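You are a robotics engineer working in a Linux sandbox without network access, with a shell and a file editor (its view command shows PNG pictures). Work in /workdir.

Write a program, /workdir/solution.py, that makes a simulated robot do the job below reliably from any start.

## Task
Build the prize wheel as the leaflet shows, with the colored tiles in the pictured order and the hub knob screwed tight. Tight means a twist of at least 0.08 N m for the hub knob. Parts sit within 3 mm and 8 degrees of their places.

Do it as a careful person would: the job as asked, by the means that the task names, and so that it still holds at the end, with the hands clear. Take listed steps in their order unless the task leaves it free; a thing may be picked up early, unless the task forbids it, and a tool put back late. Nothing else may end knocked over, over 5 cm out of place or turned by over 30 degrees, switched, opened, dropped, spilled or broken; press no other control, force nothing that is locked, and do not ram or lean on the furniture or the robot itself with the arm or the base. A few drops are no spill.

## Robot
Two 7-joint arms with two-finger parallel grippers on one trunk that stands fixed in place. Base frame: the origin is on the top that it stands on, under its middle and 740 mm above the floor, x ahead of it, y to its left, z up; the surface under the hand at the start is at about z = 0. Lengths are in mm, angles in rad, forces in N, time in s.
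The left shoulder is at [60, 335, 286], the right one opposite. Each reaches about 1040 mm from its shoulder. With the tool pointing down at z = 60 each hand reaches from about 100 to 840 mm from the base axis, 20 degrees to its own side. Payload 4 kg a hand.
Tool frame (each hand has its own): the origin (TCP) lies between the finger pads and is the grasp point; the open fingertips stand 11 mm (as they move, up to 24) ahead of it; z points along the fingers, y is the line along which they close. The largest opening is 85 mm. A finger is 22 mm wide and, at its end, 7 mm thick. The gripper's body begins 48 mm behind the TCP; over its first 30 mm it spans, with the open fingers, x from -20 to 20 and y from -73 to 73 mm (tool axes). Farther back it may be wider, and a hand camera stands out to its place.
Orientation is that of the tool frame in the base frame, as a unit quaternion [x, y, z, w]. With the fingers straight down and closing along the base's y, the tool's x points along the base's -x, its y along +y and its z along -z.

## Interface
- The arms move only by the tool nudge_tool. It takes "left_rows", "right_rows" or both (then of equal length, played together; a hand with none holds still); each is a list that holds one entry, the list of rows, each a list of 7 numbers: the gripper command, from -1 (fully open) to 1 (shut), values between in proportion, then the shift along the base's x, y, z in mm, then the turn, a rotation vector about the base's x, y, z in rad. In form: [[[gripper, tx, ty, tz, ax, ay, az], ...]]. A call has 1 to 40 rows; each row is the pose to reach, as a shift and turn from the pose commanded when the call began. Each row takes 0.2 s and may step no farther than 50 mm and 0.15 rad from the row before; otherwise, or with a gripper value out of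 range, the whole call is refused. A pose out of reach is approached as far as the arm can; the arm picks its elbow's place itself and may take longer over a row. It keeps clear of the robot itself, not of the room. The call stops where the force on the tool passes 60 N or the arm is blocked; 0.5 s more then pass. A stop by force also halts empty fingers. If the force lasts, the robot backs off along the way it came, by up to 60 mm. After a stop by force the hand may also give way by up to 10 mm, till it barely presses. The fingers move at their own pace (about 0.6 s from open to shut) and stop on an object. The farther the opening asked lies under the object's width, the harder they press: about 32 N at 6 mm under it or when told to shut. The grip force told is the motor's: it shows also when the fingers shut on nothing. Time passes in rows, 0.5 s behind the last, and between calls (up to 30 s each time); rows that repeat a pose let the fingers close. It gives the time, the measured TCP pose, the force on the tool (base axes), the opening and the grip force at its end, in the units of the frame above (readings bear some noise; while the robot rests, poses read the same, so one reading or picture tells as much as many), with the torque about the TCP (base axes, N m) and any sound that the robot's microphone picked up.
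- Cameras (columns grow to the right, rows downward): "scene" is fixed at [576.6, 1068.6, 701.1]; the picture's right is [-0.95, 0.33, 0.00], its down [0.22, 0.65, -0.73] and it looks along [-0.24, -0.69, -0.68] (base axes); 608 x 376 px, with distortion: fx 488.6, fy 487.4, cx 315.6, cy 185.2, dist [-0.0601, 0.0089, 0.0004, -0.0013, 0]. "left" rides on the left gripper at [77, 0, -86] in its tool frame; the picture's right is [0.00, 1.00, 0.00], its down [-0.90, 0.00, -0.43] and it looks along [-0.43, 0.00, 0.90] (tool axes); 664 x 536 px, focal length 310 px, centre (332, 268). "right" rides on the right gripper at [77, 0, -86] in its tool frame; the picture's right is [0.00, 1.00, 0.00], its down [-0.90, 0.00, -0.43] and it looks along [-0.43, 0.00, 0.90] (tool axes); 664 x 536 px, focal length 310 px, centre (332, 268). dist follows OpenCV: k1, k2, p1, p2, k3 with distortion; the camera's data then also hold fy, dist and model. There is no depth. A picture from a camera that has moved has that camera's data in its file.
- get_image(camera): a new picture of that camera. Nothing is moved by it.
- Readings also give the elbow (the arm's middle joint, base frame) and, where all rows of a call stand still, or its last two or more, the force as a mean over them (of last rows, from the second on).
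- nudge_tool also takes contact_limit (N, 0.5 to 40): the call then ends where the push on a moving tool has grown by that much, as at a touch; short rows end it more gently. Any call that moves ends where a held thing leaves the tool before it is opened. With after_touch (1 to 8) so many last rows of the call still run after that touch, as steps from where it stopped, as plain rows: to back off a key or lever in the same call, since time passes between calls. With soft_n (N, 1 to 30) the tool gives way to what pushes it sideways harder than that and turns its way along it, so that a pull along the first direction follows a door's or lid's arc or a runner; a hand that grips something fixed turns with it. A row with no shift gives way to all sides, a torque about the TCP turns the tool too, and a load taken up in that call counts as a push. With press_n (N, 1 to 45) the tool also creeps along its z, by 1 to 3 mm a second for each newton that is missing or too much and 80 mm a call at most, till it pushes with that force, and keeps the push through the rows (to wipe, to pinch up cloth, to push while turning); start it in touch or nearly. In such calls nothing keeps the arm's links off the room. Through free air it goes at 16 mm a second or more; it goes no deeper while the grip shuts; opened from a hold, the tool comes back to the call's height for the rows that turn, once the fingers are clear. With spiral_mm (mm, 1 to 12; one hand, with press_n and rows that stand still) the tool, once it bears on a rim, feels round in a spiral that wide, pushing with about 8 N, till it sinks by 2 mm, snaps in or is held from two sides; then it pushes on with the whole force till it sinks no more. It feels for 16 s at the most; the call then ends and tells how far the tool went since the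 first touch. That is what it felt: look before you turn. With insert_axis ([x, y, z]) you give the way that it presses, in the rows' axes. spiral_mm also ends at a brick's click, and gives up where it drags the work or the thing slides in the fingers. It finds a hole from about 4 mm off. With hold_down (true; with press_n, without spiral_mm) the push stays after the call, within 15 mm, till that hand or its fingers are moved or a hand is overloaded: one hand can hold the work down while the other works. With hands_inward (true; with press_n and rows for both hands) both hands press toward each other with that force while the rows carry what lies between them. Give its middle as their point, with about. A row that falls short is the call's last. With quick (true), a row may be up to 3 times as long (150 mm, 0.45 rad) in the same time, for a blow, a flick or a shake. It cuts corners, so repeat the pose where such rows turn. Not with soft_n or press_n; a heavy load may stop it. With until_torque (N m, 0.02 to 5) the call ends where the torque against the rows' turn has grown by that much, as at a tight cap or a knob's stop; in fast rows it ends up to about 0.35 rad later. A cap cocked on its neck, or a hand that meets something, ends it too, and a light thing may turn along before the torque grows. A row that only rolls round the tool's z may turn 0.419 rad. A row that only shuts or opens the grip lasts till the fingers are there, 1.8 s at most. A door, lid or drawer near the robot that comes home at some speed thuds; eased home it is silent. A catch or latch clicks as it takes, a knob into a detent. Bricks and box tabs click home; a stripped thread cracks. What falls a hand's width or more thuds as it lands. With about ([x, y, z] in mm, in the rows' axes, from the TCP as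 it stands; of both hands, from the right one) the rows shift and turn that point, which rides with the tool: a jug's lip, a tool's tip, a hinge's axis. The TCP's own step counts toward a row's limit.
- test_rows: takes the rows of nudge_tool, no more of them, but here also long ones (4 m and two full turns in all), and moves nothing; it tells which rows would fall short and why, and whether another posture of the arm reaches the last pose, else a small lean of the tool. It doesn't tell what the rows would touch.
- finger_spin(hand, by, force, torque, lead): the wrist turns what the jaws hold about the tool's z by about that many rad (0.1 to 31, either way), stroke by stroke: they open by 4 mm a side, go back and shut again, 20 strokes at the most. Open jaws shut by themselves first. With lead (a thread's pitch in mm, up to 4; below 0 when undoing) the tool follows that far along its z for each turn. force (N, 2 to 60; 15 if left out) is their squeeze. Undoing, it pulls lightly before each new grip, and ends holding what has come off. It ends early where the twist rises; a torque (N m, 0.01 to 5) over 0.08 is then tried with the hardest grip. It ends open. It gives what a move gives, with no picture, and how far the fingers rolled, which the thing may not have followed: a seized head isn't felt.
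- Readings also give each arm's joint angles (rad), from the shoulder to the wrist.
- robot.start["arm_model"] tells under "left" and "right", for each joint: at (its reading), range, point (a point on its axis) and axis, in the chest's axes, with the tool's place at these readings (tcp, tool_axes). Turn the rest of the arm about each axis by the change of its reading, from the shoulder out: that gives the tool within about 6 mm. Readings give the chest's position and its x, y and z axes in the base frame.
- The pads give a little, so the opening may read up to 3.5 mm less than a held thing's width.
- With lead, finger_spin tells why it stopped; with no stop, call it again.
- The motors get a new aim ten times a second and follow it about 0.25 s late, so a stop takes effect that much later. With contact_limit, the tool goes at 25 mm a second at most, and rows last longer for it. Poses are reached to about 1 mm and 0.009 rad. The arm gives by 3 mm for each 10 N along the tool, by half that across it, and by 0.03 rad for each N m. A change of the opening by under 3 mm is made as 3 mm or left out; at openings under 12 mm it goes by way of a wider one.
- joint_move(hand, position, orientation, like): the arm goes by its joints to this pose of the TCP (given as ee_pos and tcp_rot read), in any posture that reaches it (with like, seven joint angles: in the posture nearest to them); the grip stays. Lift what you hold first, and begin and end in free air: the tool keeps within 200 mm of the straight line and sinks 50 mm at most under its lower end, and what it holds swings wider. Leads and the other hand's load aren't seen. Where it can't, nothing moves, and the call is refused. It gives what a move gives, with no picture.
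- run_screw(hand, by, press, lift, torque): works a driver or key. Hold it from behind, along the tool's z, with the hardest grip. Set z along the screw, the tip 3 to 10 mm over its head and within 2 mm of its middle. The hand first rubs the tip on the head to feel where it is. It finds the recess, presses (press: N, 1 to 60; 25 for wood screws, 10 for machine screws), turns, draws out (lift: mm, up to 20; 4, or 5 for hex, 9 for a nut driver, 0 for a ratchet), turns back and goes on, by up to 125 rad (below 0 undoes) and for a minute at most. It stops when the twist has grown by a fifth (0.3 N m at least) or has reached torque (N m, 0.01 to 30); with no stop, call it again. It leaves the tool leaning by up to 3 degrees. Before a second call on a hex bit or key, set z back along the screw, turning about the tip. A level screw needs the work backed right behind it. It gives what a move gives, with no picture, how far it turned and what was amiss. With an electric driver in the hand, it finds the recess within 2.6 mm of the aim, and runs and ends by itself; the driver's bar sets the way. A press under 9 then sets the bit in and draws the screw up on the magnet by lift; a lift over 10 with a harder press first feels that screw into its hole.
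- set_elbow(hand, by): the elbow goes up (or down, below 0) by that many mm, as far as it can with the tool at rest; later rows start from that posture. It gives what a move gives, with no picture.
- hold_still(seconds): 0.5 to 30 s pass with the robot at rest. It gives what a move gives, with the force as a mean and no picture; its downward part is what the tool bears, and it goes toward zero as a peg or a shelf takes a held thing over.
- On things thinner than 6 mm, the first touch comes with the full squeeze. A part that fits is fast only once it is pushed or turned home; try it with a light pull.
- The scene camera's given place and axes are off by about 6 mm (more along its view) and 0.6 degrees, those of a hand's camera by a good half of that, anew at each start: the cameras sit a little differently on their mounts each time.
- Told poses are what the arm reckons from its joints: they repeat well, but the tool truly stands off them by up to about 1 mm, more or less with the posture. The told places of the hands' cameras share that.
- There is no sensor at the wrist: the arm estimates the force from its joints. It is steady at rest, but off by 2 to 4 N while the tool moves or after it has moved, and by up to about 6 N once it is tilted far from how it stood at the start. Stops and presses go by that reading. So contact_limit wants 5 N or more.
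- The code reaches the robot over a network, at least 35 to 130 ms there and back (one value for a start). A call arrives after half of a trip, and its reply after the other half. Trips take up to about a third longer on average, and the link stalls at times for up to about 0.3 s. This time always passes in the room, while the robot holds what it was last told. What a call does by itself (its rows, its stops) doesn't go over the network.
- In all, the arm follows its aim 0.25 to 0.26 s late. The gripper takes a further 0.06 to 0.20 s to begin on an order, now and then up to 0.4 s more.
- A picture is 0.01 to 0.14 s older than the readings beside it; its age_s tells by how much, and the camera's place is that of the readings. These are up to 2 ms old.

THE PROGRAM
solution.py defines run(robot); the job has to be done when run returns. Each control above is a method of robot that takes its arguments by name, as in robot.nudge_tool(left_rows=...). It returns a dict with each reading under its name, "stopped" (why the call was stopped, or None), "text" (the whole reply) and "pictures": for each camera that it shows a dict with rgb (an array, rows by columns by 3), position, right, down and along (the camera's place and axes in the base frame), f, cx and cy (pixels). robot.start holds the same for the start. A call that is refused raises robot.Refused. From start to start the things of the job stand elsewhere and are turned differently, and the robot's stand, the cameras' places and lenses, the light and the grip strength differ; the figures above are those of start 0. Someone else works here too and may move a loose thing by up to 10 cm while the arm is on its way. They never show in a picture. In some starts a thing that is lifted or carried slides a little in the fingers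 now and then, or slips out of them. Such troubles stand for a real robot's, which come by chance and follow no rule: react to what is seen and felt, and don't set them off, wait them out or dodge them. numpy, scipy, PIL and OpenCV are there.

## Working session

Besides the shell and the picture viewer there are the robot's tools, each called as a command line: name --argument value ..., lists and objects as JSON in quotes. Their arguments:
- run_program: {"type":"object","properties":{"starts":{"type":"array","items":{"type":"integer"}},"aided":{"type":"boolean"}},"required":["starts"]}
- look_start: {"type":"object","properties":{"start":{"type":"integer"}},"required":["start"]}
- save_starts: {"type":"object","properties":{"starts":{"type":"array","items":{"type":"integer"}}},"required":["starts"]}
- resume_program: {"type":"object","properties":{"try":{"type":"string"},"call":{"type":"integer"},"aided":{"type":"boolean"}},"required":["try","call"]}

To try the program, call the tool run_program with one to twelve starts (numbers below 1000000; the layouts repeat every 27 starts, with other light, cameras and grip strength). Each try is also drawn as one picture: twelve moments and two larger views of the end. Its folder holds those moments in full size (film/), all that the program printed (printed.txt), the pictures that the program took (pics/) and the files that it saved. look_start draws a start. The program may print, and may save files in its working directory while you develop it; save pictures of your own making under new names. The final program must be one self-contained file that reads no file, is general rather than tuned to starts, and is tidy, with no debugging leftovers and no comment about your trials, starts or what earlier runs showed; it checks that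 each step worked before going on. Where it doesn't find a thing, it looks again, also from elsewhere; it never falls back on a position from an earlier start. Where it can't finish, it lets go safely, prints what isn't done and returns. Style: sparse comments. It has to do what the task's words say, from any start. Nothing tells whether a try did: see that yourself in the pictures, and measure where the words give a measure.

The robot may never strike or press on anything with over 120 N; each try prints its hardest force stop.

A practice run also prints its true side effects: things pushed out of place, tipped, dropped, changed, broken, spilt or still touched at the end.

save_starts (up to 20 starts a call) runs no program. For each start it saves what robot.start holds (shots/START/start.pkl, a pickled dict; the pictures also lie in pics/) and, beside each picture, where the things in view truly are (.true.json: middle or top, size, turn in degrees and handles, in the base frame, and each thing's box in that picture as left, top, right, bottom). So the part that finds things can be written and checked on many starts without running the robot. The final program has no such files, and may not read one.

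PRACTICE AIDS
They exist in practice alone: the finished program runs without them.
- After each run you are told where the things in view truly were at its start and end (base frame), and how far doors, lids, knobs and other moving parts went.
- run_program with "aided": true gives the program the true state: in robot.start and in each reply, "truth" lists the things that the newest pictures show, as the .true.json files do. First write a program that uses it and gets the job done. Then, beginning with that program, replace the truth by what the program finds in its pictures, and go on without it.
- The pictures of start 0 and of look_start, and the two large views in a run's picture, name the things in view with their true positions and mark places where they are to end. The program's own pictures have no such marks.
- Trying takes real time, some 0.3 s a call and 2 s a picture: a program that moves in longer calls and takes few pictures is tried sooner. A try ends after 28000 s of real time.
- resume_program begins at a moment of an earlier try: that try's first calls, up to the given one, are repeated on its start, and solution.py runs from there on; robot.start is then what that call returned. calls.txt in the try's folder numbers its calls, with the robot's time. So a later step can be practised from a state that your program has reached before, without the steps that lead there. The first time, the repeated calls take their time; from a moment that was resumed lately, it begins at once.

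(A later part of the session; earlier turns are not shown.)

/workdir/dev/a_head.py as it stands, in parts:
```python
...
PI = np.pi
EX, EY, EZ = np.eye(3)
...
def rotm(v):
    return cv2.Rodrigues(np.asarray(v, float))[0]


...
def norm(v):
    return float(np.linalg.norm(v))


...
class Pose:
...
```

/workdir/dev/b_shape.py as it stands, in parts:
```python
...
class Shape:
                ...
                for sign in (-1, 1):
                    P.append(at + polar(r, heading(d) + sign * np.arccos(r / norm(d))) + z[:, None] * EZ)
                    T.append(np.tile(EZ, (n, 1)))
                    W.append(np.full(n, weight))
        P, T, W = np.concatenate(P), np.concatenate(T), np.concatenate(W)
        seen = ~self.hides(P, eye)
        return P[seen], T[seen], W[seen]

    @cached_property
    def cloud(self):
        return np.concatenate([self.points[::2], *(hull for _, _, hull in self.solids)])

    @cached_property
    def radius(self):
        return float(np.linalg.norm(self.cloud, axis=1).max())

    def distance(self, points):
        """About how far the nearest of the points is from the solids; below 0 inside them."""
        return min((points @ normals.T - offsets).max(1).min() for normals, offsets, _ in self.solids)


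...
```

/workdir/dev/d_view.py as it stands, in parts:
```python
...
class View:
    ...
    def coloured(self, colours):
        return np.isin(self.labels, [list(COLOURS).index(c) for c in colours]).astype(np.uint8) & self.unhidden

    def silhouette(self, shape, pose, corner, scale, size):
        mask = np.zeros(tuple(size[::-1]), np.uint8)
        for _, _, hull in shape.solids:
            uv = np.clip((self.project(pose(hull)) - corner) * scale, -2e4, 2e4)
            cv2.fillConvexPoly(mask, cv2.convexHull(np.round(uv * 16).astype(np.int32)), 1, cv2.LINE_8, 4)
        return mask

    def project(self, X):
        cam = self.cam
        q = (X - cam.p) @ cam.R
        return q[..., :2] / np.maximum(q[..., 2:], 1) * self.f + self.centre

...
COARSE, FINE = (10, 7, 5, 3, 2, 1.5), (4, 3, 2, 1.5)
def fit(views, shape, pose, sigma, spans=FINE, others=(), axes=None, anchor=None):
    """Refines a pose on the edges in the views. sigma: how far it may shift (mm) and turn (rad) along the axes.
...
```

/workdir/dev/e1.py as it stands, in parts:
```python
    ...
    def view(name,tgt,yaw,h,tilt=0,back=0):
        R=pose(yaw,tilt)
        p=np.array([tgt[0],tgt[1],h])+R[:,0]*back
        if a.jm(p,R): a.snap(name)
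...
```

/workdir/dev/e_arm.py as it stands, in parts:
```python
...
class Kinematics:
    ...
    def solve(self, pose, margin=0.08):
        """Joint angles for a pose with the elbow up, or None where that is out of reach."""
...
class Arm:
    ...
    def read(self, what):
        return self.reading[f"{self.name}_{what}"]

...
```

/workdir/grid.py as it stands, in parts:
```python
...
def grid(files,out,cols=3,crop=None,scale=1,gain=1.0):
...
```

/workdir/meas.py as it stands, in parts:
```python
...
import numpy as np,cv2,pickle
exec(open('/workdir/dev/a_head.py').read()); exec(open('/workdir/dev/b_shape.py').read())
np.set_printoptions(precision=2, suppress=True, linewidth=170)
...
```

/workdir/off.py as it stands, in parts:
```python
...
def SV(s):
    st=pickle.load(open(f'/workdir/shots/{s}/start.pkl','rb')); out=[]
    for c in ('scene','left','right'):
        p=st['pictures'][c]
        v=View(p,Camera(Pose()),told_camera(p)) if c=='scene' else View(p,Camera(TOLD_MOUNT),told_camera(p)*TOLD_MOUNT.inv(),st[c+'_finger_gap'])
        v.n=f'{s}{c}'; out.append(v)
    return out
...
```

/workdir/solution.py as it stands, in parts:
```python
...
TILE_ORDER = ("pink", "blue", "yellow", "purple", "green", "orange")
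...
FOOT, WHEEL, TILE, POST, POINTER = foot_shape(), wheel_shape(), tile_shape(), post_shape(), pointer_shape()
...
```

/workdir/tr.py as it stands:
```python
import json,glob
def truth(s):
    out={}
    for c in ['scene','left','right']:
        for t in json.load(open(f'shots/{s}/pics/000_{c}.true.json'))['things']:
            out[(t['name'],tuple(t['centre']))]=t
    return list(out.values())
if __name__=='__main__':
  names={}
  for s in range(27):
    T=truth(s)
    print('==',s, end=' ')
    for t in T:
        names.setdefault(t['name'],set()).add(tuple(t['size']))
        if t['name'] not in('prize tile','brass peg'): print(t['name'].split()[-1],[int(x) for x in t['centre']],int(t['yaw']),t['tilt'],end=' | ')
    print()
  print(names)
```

View /workdir/v/a.png

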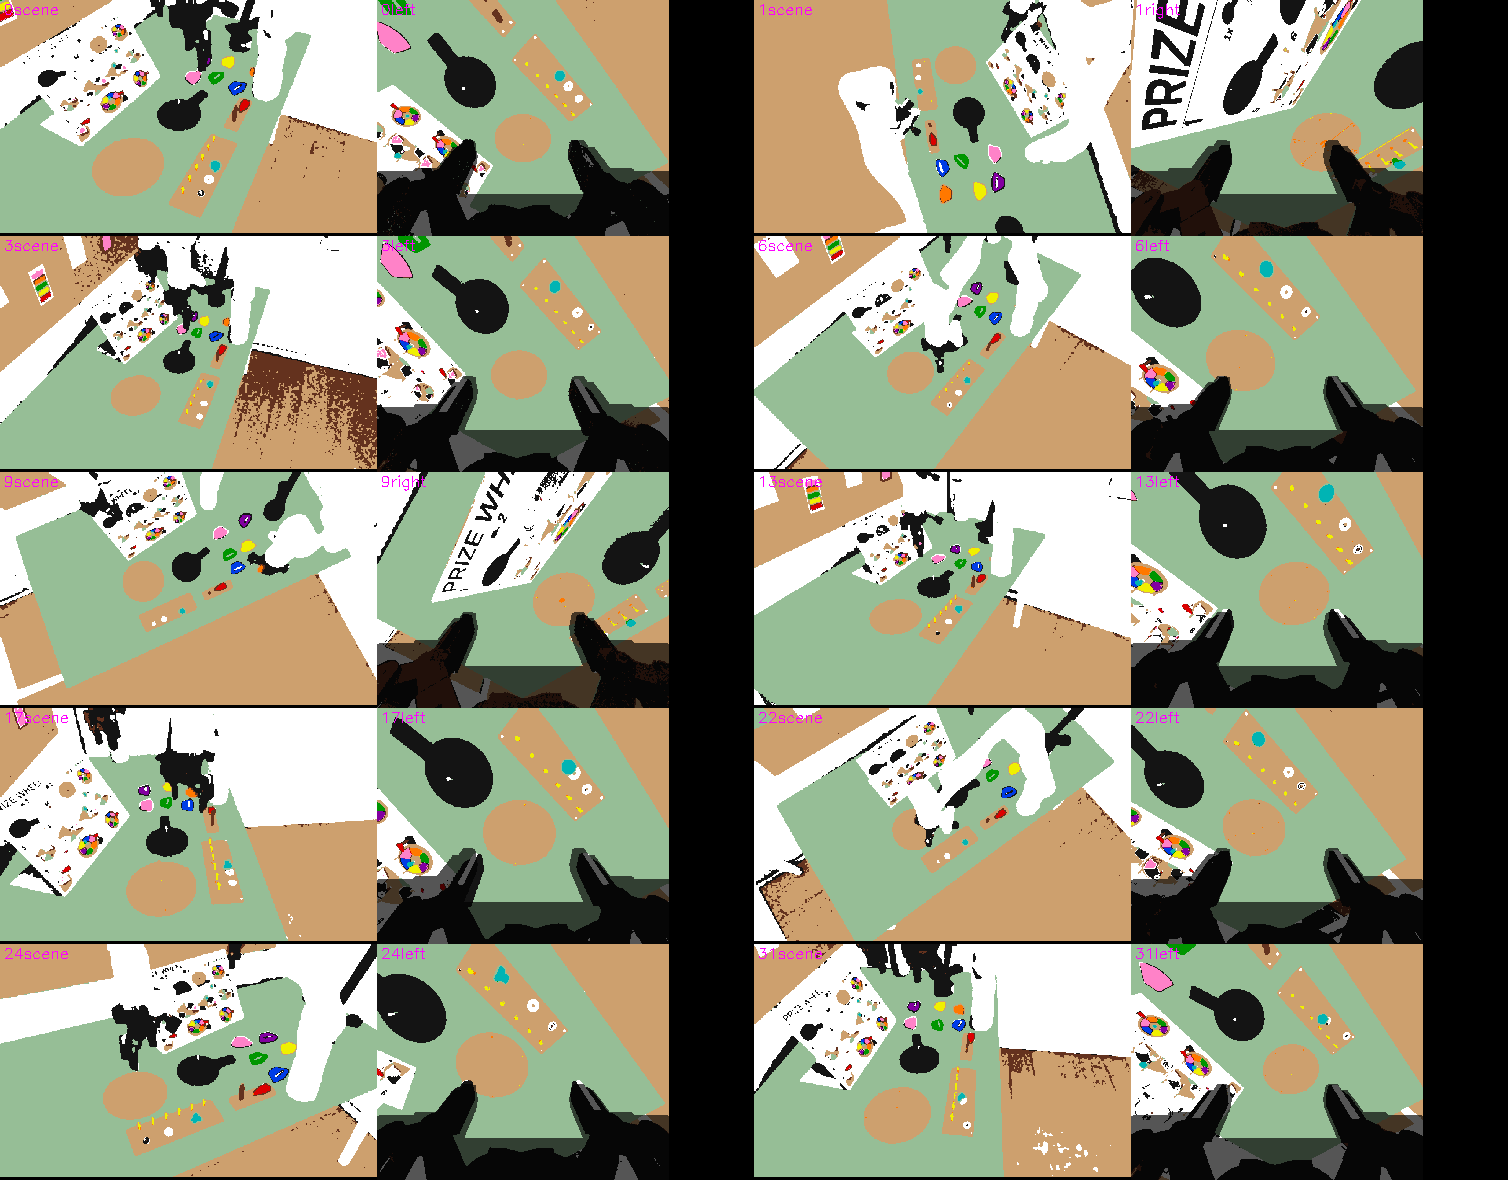

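```bash
cd /workdir && cat > dev/f_find.py <<'E'

# ---------------------------------------------------------------- finding things

class Blob:
    """A patch of a part's colours in a view, on a coarse grid."""
    SIZE = np.array([96, 96])

    def __init__(self, view, outline):
        (u, v), radius = cv2.minEnclosingCircle(outline)
        self.view, self.uv, self.radius = view, np.array([u, v]), radius
        self.scale = 48 / (2 * radius + 6)
        self.corner = self.uv - 48 / self.scale
        mask = cv2.drawContours(np.zeros_like(view.unhidden), [outline], 0, 1, -1)
        warp = np.c_[np.eye(2), -self.corner] * self.scale
        self.mask, self.unhidden = (cv2.warpAffine(m, warp, (96, 96)) for m in (mask, view.unhidden))

    def sized_like(self, shape, point):
        cam = self.view.cam
        return 0.4 < self.radius * ((point - cam.p) @ cam.axis) / self.view.f / shape.extent < 1.7

    def compare(self, shape, pose):
        """How well the shape's silhouette covers the patch, and the ray on which its origin would do so best."""
        whole = self.view.silhouette(shape, pose, self.corner, self.scale, self.SIZE)
        seen = whole & self.unhidden
        a, b = cv2.moments(self.mask, True), cv2.moments(seen, True)
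        uv = self.view.project(pose.p)
        if not a["m00"] or not b["m00"]:
            return 0.0, self.view.rays(uv)
        shift = np.array([a[m] / a["m00"] - b[m] / b["m00"] for m in ("m10", "m01")]) / self.scale
        overlap = np.count_nonzero(seen & self.mask) / np.count_nonzero(seen | self.mask)
        return overlap * min(1, 1.6 * b["m00"] / whole.sum()), self.view.rays(uv + shift)


def blobs(view, colours):
    mask = cv2.morphologyEx(view.coloured(colours), cv2.MORPH_CLOSE, np.ones((3, 3)))
    outlines, links = cv2.findContours(cv2.morphologyEx(mask, cv2.MORPH_OPEN, np.ones((3, 3))),
                                       cv2.RETR_CCOMP, cv2.CHAIN_APPROX_SIMPLE)
    return [o for i, o in enumerate(outlines) if links[0, i, 3] < 0 and cv2.contourArea(o) > 14]


def meet(views, rays, z):
    """The point nearest to the rays; a single ray is cut at the height z."""
    across = [np.eye(3) - np.outer(d, d) for d in rays]
    level = 1e-4 * np.outer(EZ, EZ)
    return np.linalg.solve(sum(across) + level, sum(m @ v.cam.p for m, v in zip(across, views)) + level @ EZ * z)


def cover(group, shape, pose, rounds):
    for _ in range(rounds):
        rays = [blob.compare(shape, pose)[1] for blob in group]
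        pose = Pose(meet([blob.view for blob in group], rays, pose.p[2]), pose.R)
    pose.overlap = float(np.mean([blob.compare(shape, pose)[0] for blob in group]))
    return pose


def blob_groups(views, part):
    """Patches of a fitting size, one from each view, with the point at which their rays meet."""
    for colours in part.colours:
        found = [[(v, o, v.rays(cv2.minEnclosingCircle(o)[0])) for o in blobs(v, colours)] for v in views]
        for group in product(*found):
            _, outlines, rays = zip(*group)
            point = meet(views, rays, part.level + part.shape.middle[2])
            miss = max(norm(np.cross(point - v.cam.p, d)) for v, d in zip(views, rays))
            ahead = all((point - v.cam.p) @ d > 40 for v, d in zip(views, rays))
            if ahead and miss < 2 + 0.25 * part.shape.extent and -12 < point[2] < 115 and norm(point) < 1150:
                group = [Blob(v, o) for v, o in zip(views, outlines)]
                if all(blob.sized_like(part.shape, point) for blob in group):
                    yield group, point


def sightings(views, part, others=()):
    """Poses at which the part may be, the likeliest first. One view alone takes it to lie at its usual height."""
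    shape, found = part.shape, []
    sigma = [5, 5, 0.5, 0, 0, 0.2] if len(views) == 1 else [4, 4, 4, 0.2, 0.2, 0.2]
    for group, point in blob_groups(views, part):
        tried = [cover(group, shape, Pose(point - R @ shape.middle, R), 2) for R in part.rests]
        tried = [cover(group, shape, pose, 2) for pose in sorted(tried, key=lambda p: -p.overlap)[:6]]
        fits = []
        for pose in tried:
            if pose.overlap > 0.35:
                fits.append(cover(group, shape, fit(views, shape, pose, sigma, COARSE[1:], others), 0))
        if fits:
            found.append(max(fits, key=merit))
    return sorted((pose for pose in found if pose.overlap > 0.4), key=merit, reverse=True)


def merit(pose):
    return pose.overlap + pose.support
E
python3 - <<'E'
s=open('/workdir/dev/b_shape.py').read()
s=s.replace('''    def distance(''','''    @cached_property
    def middle(self):
        return (self.cloud.min(0) + self.cloud.max(0)) / 2

    @cached_property
    def extent(self):
        return float(np.linalg.norm(self.cloud - self.middle, axis=1).max())

    def distance(''')
open('/workdir/dev/b_shape.py','w').write(s)
E
cat > t1.py <<'E'
from off import *
from tr import truth
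import time
def yaws(n,period=2*PI): return [rotm(EZ*period*k/n) for k in range(n)]
N=types.SimpleNamespace
WOOD=("wood","brown","orange","yellow")
parts={'foot':N(shape=FOOT,colours=[("black",)],level=0,rests=yaws(24)),
 'wheel':N(shape=WHEEL,colours=[WOOD],level=0,rests=yaws(6,PI/3)),
 'long':N(shape=LONG_RACK,colours=[WOOD+("teal","white")],level=0,rests=yaws(24)),
 'short':N(shape=SHORT_RACK,colours=[WOOD+("red",)],level=0,rests=yaws(24)),
 **{c:N(shape=TILE,colours=[(c,)],level=6.5,rests=yaws(24)) for c in TILE_ORDER}}
for s in (0,1,3,6,9,13,22,24):
    vs=SV(s); print('==',s,[(t['name'].split()[-1],t['centre'][:2],t['yaw']) for t in truth(s) if t['name'].split()[-1] in('foot','wheel')])
    t0=time.time()
    for n,p in parts.items():
        r=[(v.n[-5:],q) for v in vs for q in sightings([v],p)]
        r.sort(key=lambda x:-merit(x[1]))
        print(f'{n:7}',' | '.join(f'{c[-1]} {q.p[0]:.0f},{q.p[1]:.0f},{np.degrees(q.yaw):.0f} o{q.overlap:.2f} s{q.support:.2f}' for c,q in r[:4]))
    print(time.time()-t0)
E
python3 t1.py
```

```text
== 0 [('foot', [359.0, 322.0], -147.0), ('wheel', [587.0, 496.0], -135.0)]
foot    t 384,344,-147 o0.92 s0.86 | e 387,345,-147 o0.87 s0.86 | t 385,345,-147 o0.88 s0.54 | e -59,-127,-127 o0.47 s0.33
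wheel   t 584,495,45 o0.96 s0.78 | t 582,498,45 o0.81 s0.90 | e 584,500,48 o0.96 s0.72 | e 395,593,40 o0.47 s0.15
long    e 399,584,46 o0.94 s0.50 | t 400,580,45 o0.92 s0.44 | t 786,261,-29 o0.75 s0.54 | t 644,471,30 o0.78 s0.25
short   e 232,444,47 o0.92 s0.65 | t 171,380,-135 o0.78 s0.69 | e 482,-328,-93 o0.43 s0.65 | t 790,85,13 o0.54 s0.50
pink    t 270,156,136 o0.91 s0.73 | e 276,159,135 o0.83 s0.78 | t 274,161,137 o0.88 s0.54
blue    e 144,276,118 o0.72 s0.68
yellow  e 106,109,148 o0.83 s0.71
purple  
green   e 194,191,123 o0.89 s0.84 | t 194,193,123 o0.60 s0.64
orange  t 750,50,76 o0.51 s0.60
5.083971738815308
== 1 [('foot', [382.0, -292.0], 135.0), ('wheel', [595.0, -481.0], 139.0)]
foot    t 408,-309,75 o0.95 s0.85 | e 413,-316,135 o0.88 s0.86 | t 411,-310,136 o0.93 s0.47 | e -12,20,120 o0.48 s0.33
wheel   t 597,-476,19 o0.97 s0.91 | e 601,-481,19 o0.97 s0.69 | t 596,-477,19 o0.95 s0.66 | t 644,-261,10 o0.57 s0.25
long    t 653,-327,-45 o0.96 s0.52 | t 656,-273,135 o0.84 s0.43 | t 611,-514,-61 o0.64 s0.25 | e 612,-475,139 o0.46 s0.26
short   e 516,-162,-45 o0.92 s0.83 | t 515,-157,-45 o0.96 s0.64 | t 581,-243,135 o0.68 s0.45 | e 145,-645,143 o0.46 s0.42
pink    e 213,-228,51 o0.89 s0.98
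blue    e 367,-48,54 o0.90 s1.00 | t 368,-45,54 o0.75 s0.80
yellow  e 182,-60,47 o0.88 s1.00
purple  e 138,-133,31 o0.83 s1.00
green   e 314,-120,81 o0.94 s0.99
orange  e 292,34,33 o0.75 s1.00
4.110120534896851
== 3 [('foot', [359.0, 331.0], -131.0), ('wheel', [617.0, 460.0], -125.0)]
foot    e 380,340,-130 o0.90 s0.83 | t 386,354,-130 o0.87 s0.86 | t 384,358,-130 o0.92 s0.77
wheel   t 620,458,54 o0.96 s0.74 | e 618,448,-5 o0.95 s0.70 | t 620,456,-1 o0.80 s0.72 | e 391,578,-0 o0.46 s0.21
long    e 401,571,45 o0.92 s0.56 | t 406,578,45 o0.98 s0.47 | t 672,449,31 o0.77 s0.26 | e 595,442,-135 o0.48 s0.25
short   e 230,424,45 o0.90 s0.69 | t 173,379,-136 o0.56 s0.74 | t 621,48,-169 o0.63 s0.41 | e 166,144,54 o0.48 s0.45
pink    t 278,144,117 o0.90 s0.87 | t 277,148,117 o0.89 s0.77 | e 277,126,148 o0.61 s0.44
blue    e 146,248,105 o0.83 s0.67 | t 486,-92,-68 o0.44 s0.30
yellow  e 141,110,141 o0.82 s0.73 | e 892,-580,-57 o0.52 s0.60 | t 519,-52,-115 o0.41 s0.35
purple  
green   e 217,183,142 o0.95 s0.93 | t 224,203,142 o0.81 s0.86 | t 222,208,141 o0.68 s0.80 | e 896,-648,-54 o0.66 s0.63
orange  
4.233931303024292
== 6 [('foot', [384.0, 316.0], -118.0), ('wheel', [584.0, 500.0], -135.0)]
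foot    t 394,352,-117 o0.93 s0.89 | t 401,345,-103 o0.94 s0.83 | e 460,386,90 o0.43 s0.30
wheel   t 578,507,48 o0.97 s0.80 | e 590,498,45 o0.97 s0.72 | t 585,499,42 o0.97 s0.72 | e 400,589,6 o0.46 s0.20
long    e 407,578,45 o0.94 s0.72 | t 402,576,45 o0.93 s0.46 | t 627,483,16 o0.66 s0.32 | t 670,254,-167 o0.57 s0.27
short   e 176,376,-135 o0.89 s0.75 | e 967,-501,-115 o0.60 s0.55 | t 694,148,-162 o0.47 s0.44 | t 715,147,161 o0.59 s0.28
pink    t 289,135,109 o0.95 s0.85 | e 302,125,110 o0.87 s0.69
blue    e 164,247,136 o0.87 s0.75
yellow  e 155,121,138 o0.86 s0.70 | e 968,-339,-45 o0.48 s0.63 | t 825,168,105 o0.44 s0.40
purple  t 210,54,158 o0.93 s0.66 | e 223,46,159 o0.57 s0.82
green   t 217,208,145 o0.96 s1.00 | e 230,199,145 o0.93 s0.86 | e 982,-390,-45 o0.52 s0.66
orange  e 1014,-427,138 o0.48 s0.71
3.9365394115448
== 9 [('foot', [394.0, -295.0], 151.0), ('wheel', [564.0, -483.0], 135.0)]
foot    t 426,-315,151 o0.91 s0.85 | t 422,-309,151 o0.91 s0.82 | e 424,-303,151 o0.86 s0.84 | e 305,-779,-83 o0.61 s0.32
wheel   t 562,-482,18 o0.97 s0.77 | e 561,-472,15 o0.96 s0.74 | t 567,-487,21 o0.43 s0.74 | t 734,-92,47 o0.57 s0.21
long    e 645,-322,-45 o0.91 s0.74 | t 672,-301,135 o0.41 s0.96 | t 646,-328,-45 o0.90 s0.47 | e -11,-373,20 o0.83 s0.27
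short   e 508,-155,-45 o0.93 s0.90 | t 510,-162,-45 o0.92 s0.69 | t 572,-259,135 o0.94 s0.62 | t 510,-159,-46 o0.57 s0.89
pink    e 201,-212,48 o0.86 s0.95 | t 201,-221,48 o0.43 s0.59
blue    e 338,-74,46 o0.87 s1.00 | t 340,-82,46 o0.92 s0.85
yellow  e 218,-62,45 o0.89 s0.93 | t 218,-69,44 o0.91 s0.70
purple  e 93,-118,81 o0.79 s0.86
green   e 288,-132,49 o0.94 s1.00 | t 289,-140,48 o0.95 s0.74
orange  t 297,49,13 o0.90 s0.89
4.9503257274627686
== 13 [('foot', [367.0, 354.0], -137.0), ('wheel', [578.0, 525.0], -137.0)]
foot    t 394,377,-137 o0.91 s0.86 | e 386,364,-137 o0.86 s0.90 | t 390,381,-137 o0.93 s0.79 | e -73,-186,-121 o0.44 s0.40
wheel   t 574,528,44 o0.97 s0.94 | e 573,515,43 o0.95 s0.74 | t 579,522,43 o0.77 s0.88 | e 397,576,37 o0.48 s0.31
long    t 397,580,45 o0.96 s0.45 | e 397,574,45 o0.87 s0.51 | t 323,787,-135 o0.48 s0.76 | t 618,523,-149 o0.84 s0.26
short   e 168,361,-131 o0.81 s0.57 | e 460,-389,93 o0.62 s0.60 | t 322,735,-135 o0.80 s0.25 | t 698,24,-165 o0.58 s0.36
pink    t 317,138,124 o0.92 s0.72 | e 309,120,126 o0.81 s0.71
blue    e 142,249,164 o0.82 s0.95
yellow  e 106,92,128 o0.85 s0.64 | t 643,-116,-9 o0.62 s0.44
purple  e 192,45,162 o0.72 s0.91 | t 202,66,162 o0.71 s0.63
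green   e 211,195,137 o0.92 s0.90 | t 221,212,136 o0.80 s0.83
orange  
4.587202072143555
== 22 [('foot', [388.0, 298.0], -147.0), ('wheel', [568.0, 524.0], -132.0)]
foot    t 413,318,-146 o0.91 s0.80 | t 417,317,-147 o0.93 s0.78 | e -95,-128,-114 o0.56 s0.28 | e 384,288,-142 o0.42 s0.20
wheel   t 569,524,48 o0.97 s0.96 | t 562,524,48 o0.96 s0.81 | e 567,502,37 o0.70 s0.30 | e 381,563,26 o0.46 s0.26
long    e 387,556,45 o0.94 s0.64 | t 403,579,45 o0.98 s0.55 | t 557,562,-106 o0.59 s0.23 | t 659,185,49 o0.46 s0.34
short   e 216,413,45 o0.94 s0.69 | t 841,260,-145 o0.68 s0.39 | t 667,-519,-134 o0.60 s0.44 | t 706,176,174 o0.62 s0.35
pink    t 289,127,123 o0.94 s0.85
blue    e 135,240,121 o0.88 s0.86
yellow  e 117,106,137 o0.82 s0.74
purple  t 303,8,116 o0.92 s1.00
green   e 224,162,142 o0.95 s0.91 | t 236,190,141 o0.93 s0.74
orange  
4.118441581726074
== 24 [('foot', [379.0, 321.0], -135.0), ('wheel', [555.0, 518.0], -126.0)]
foot    e 396,336,-136 o0.88 s0.90 | t 403,349,-136 o0.93 s0.74 | t 401,345,-135 o0.94 s0.55 | e 541,-816,97 o0.46 s0.34
wheel   e 547,509,54 o0.96 s0.74 | t 551,518,-3 o0.96 s0.73 | e 440,-1004,11 o0.70 s0.49 | t 782,43,42 o0.61 s0.29
long    e 394,572,44 o0.92 s0.47 | t 398,579,46 o0.96 s0.40 | t 630,179,-34 o0.76 s0.37 | t 575,481,-28 o0.51 s0.21
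short   e 161,372,-136 o0.84 s0.74 | e 614,-339,105 o0.59 s0.56 | e 541,-453,104 o0.47 s0.61 | e 483,-937,35 o0.60 s0.49
pink    e 291,123,114 o0.84 s0.94 | t 299,136,114 o0.93 s0.82
blue    e 131,264,151 o0.84 s0.81
yellow  e 111,101,138 o0.78 s0.68 | t 708,-131,-125 o0.57 s0.39
purple  e 199,57,130 o0.79 s0.81 | t 206,70,130 o0.66 s0.62
green   e 212,201,145 o0.94 s0.96 | t 219,215,145 o0.83 s1.00 | t 615,-108,-110 o0.43 s0.55
orange  
4.381894588470459
```

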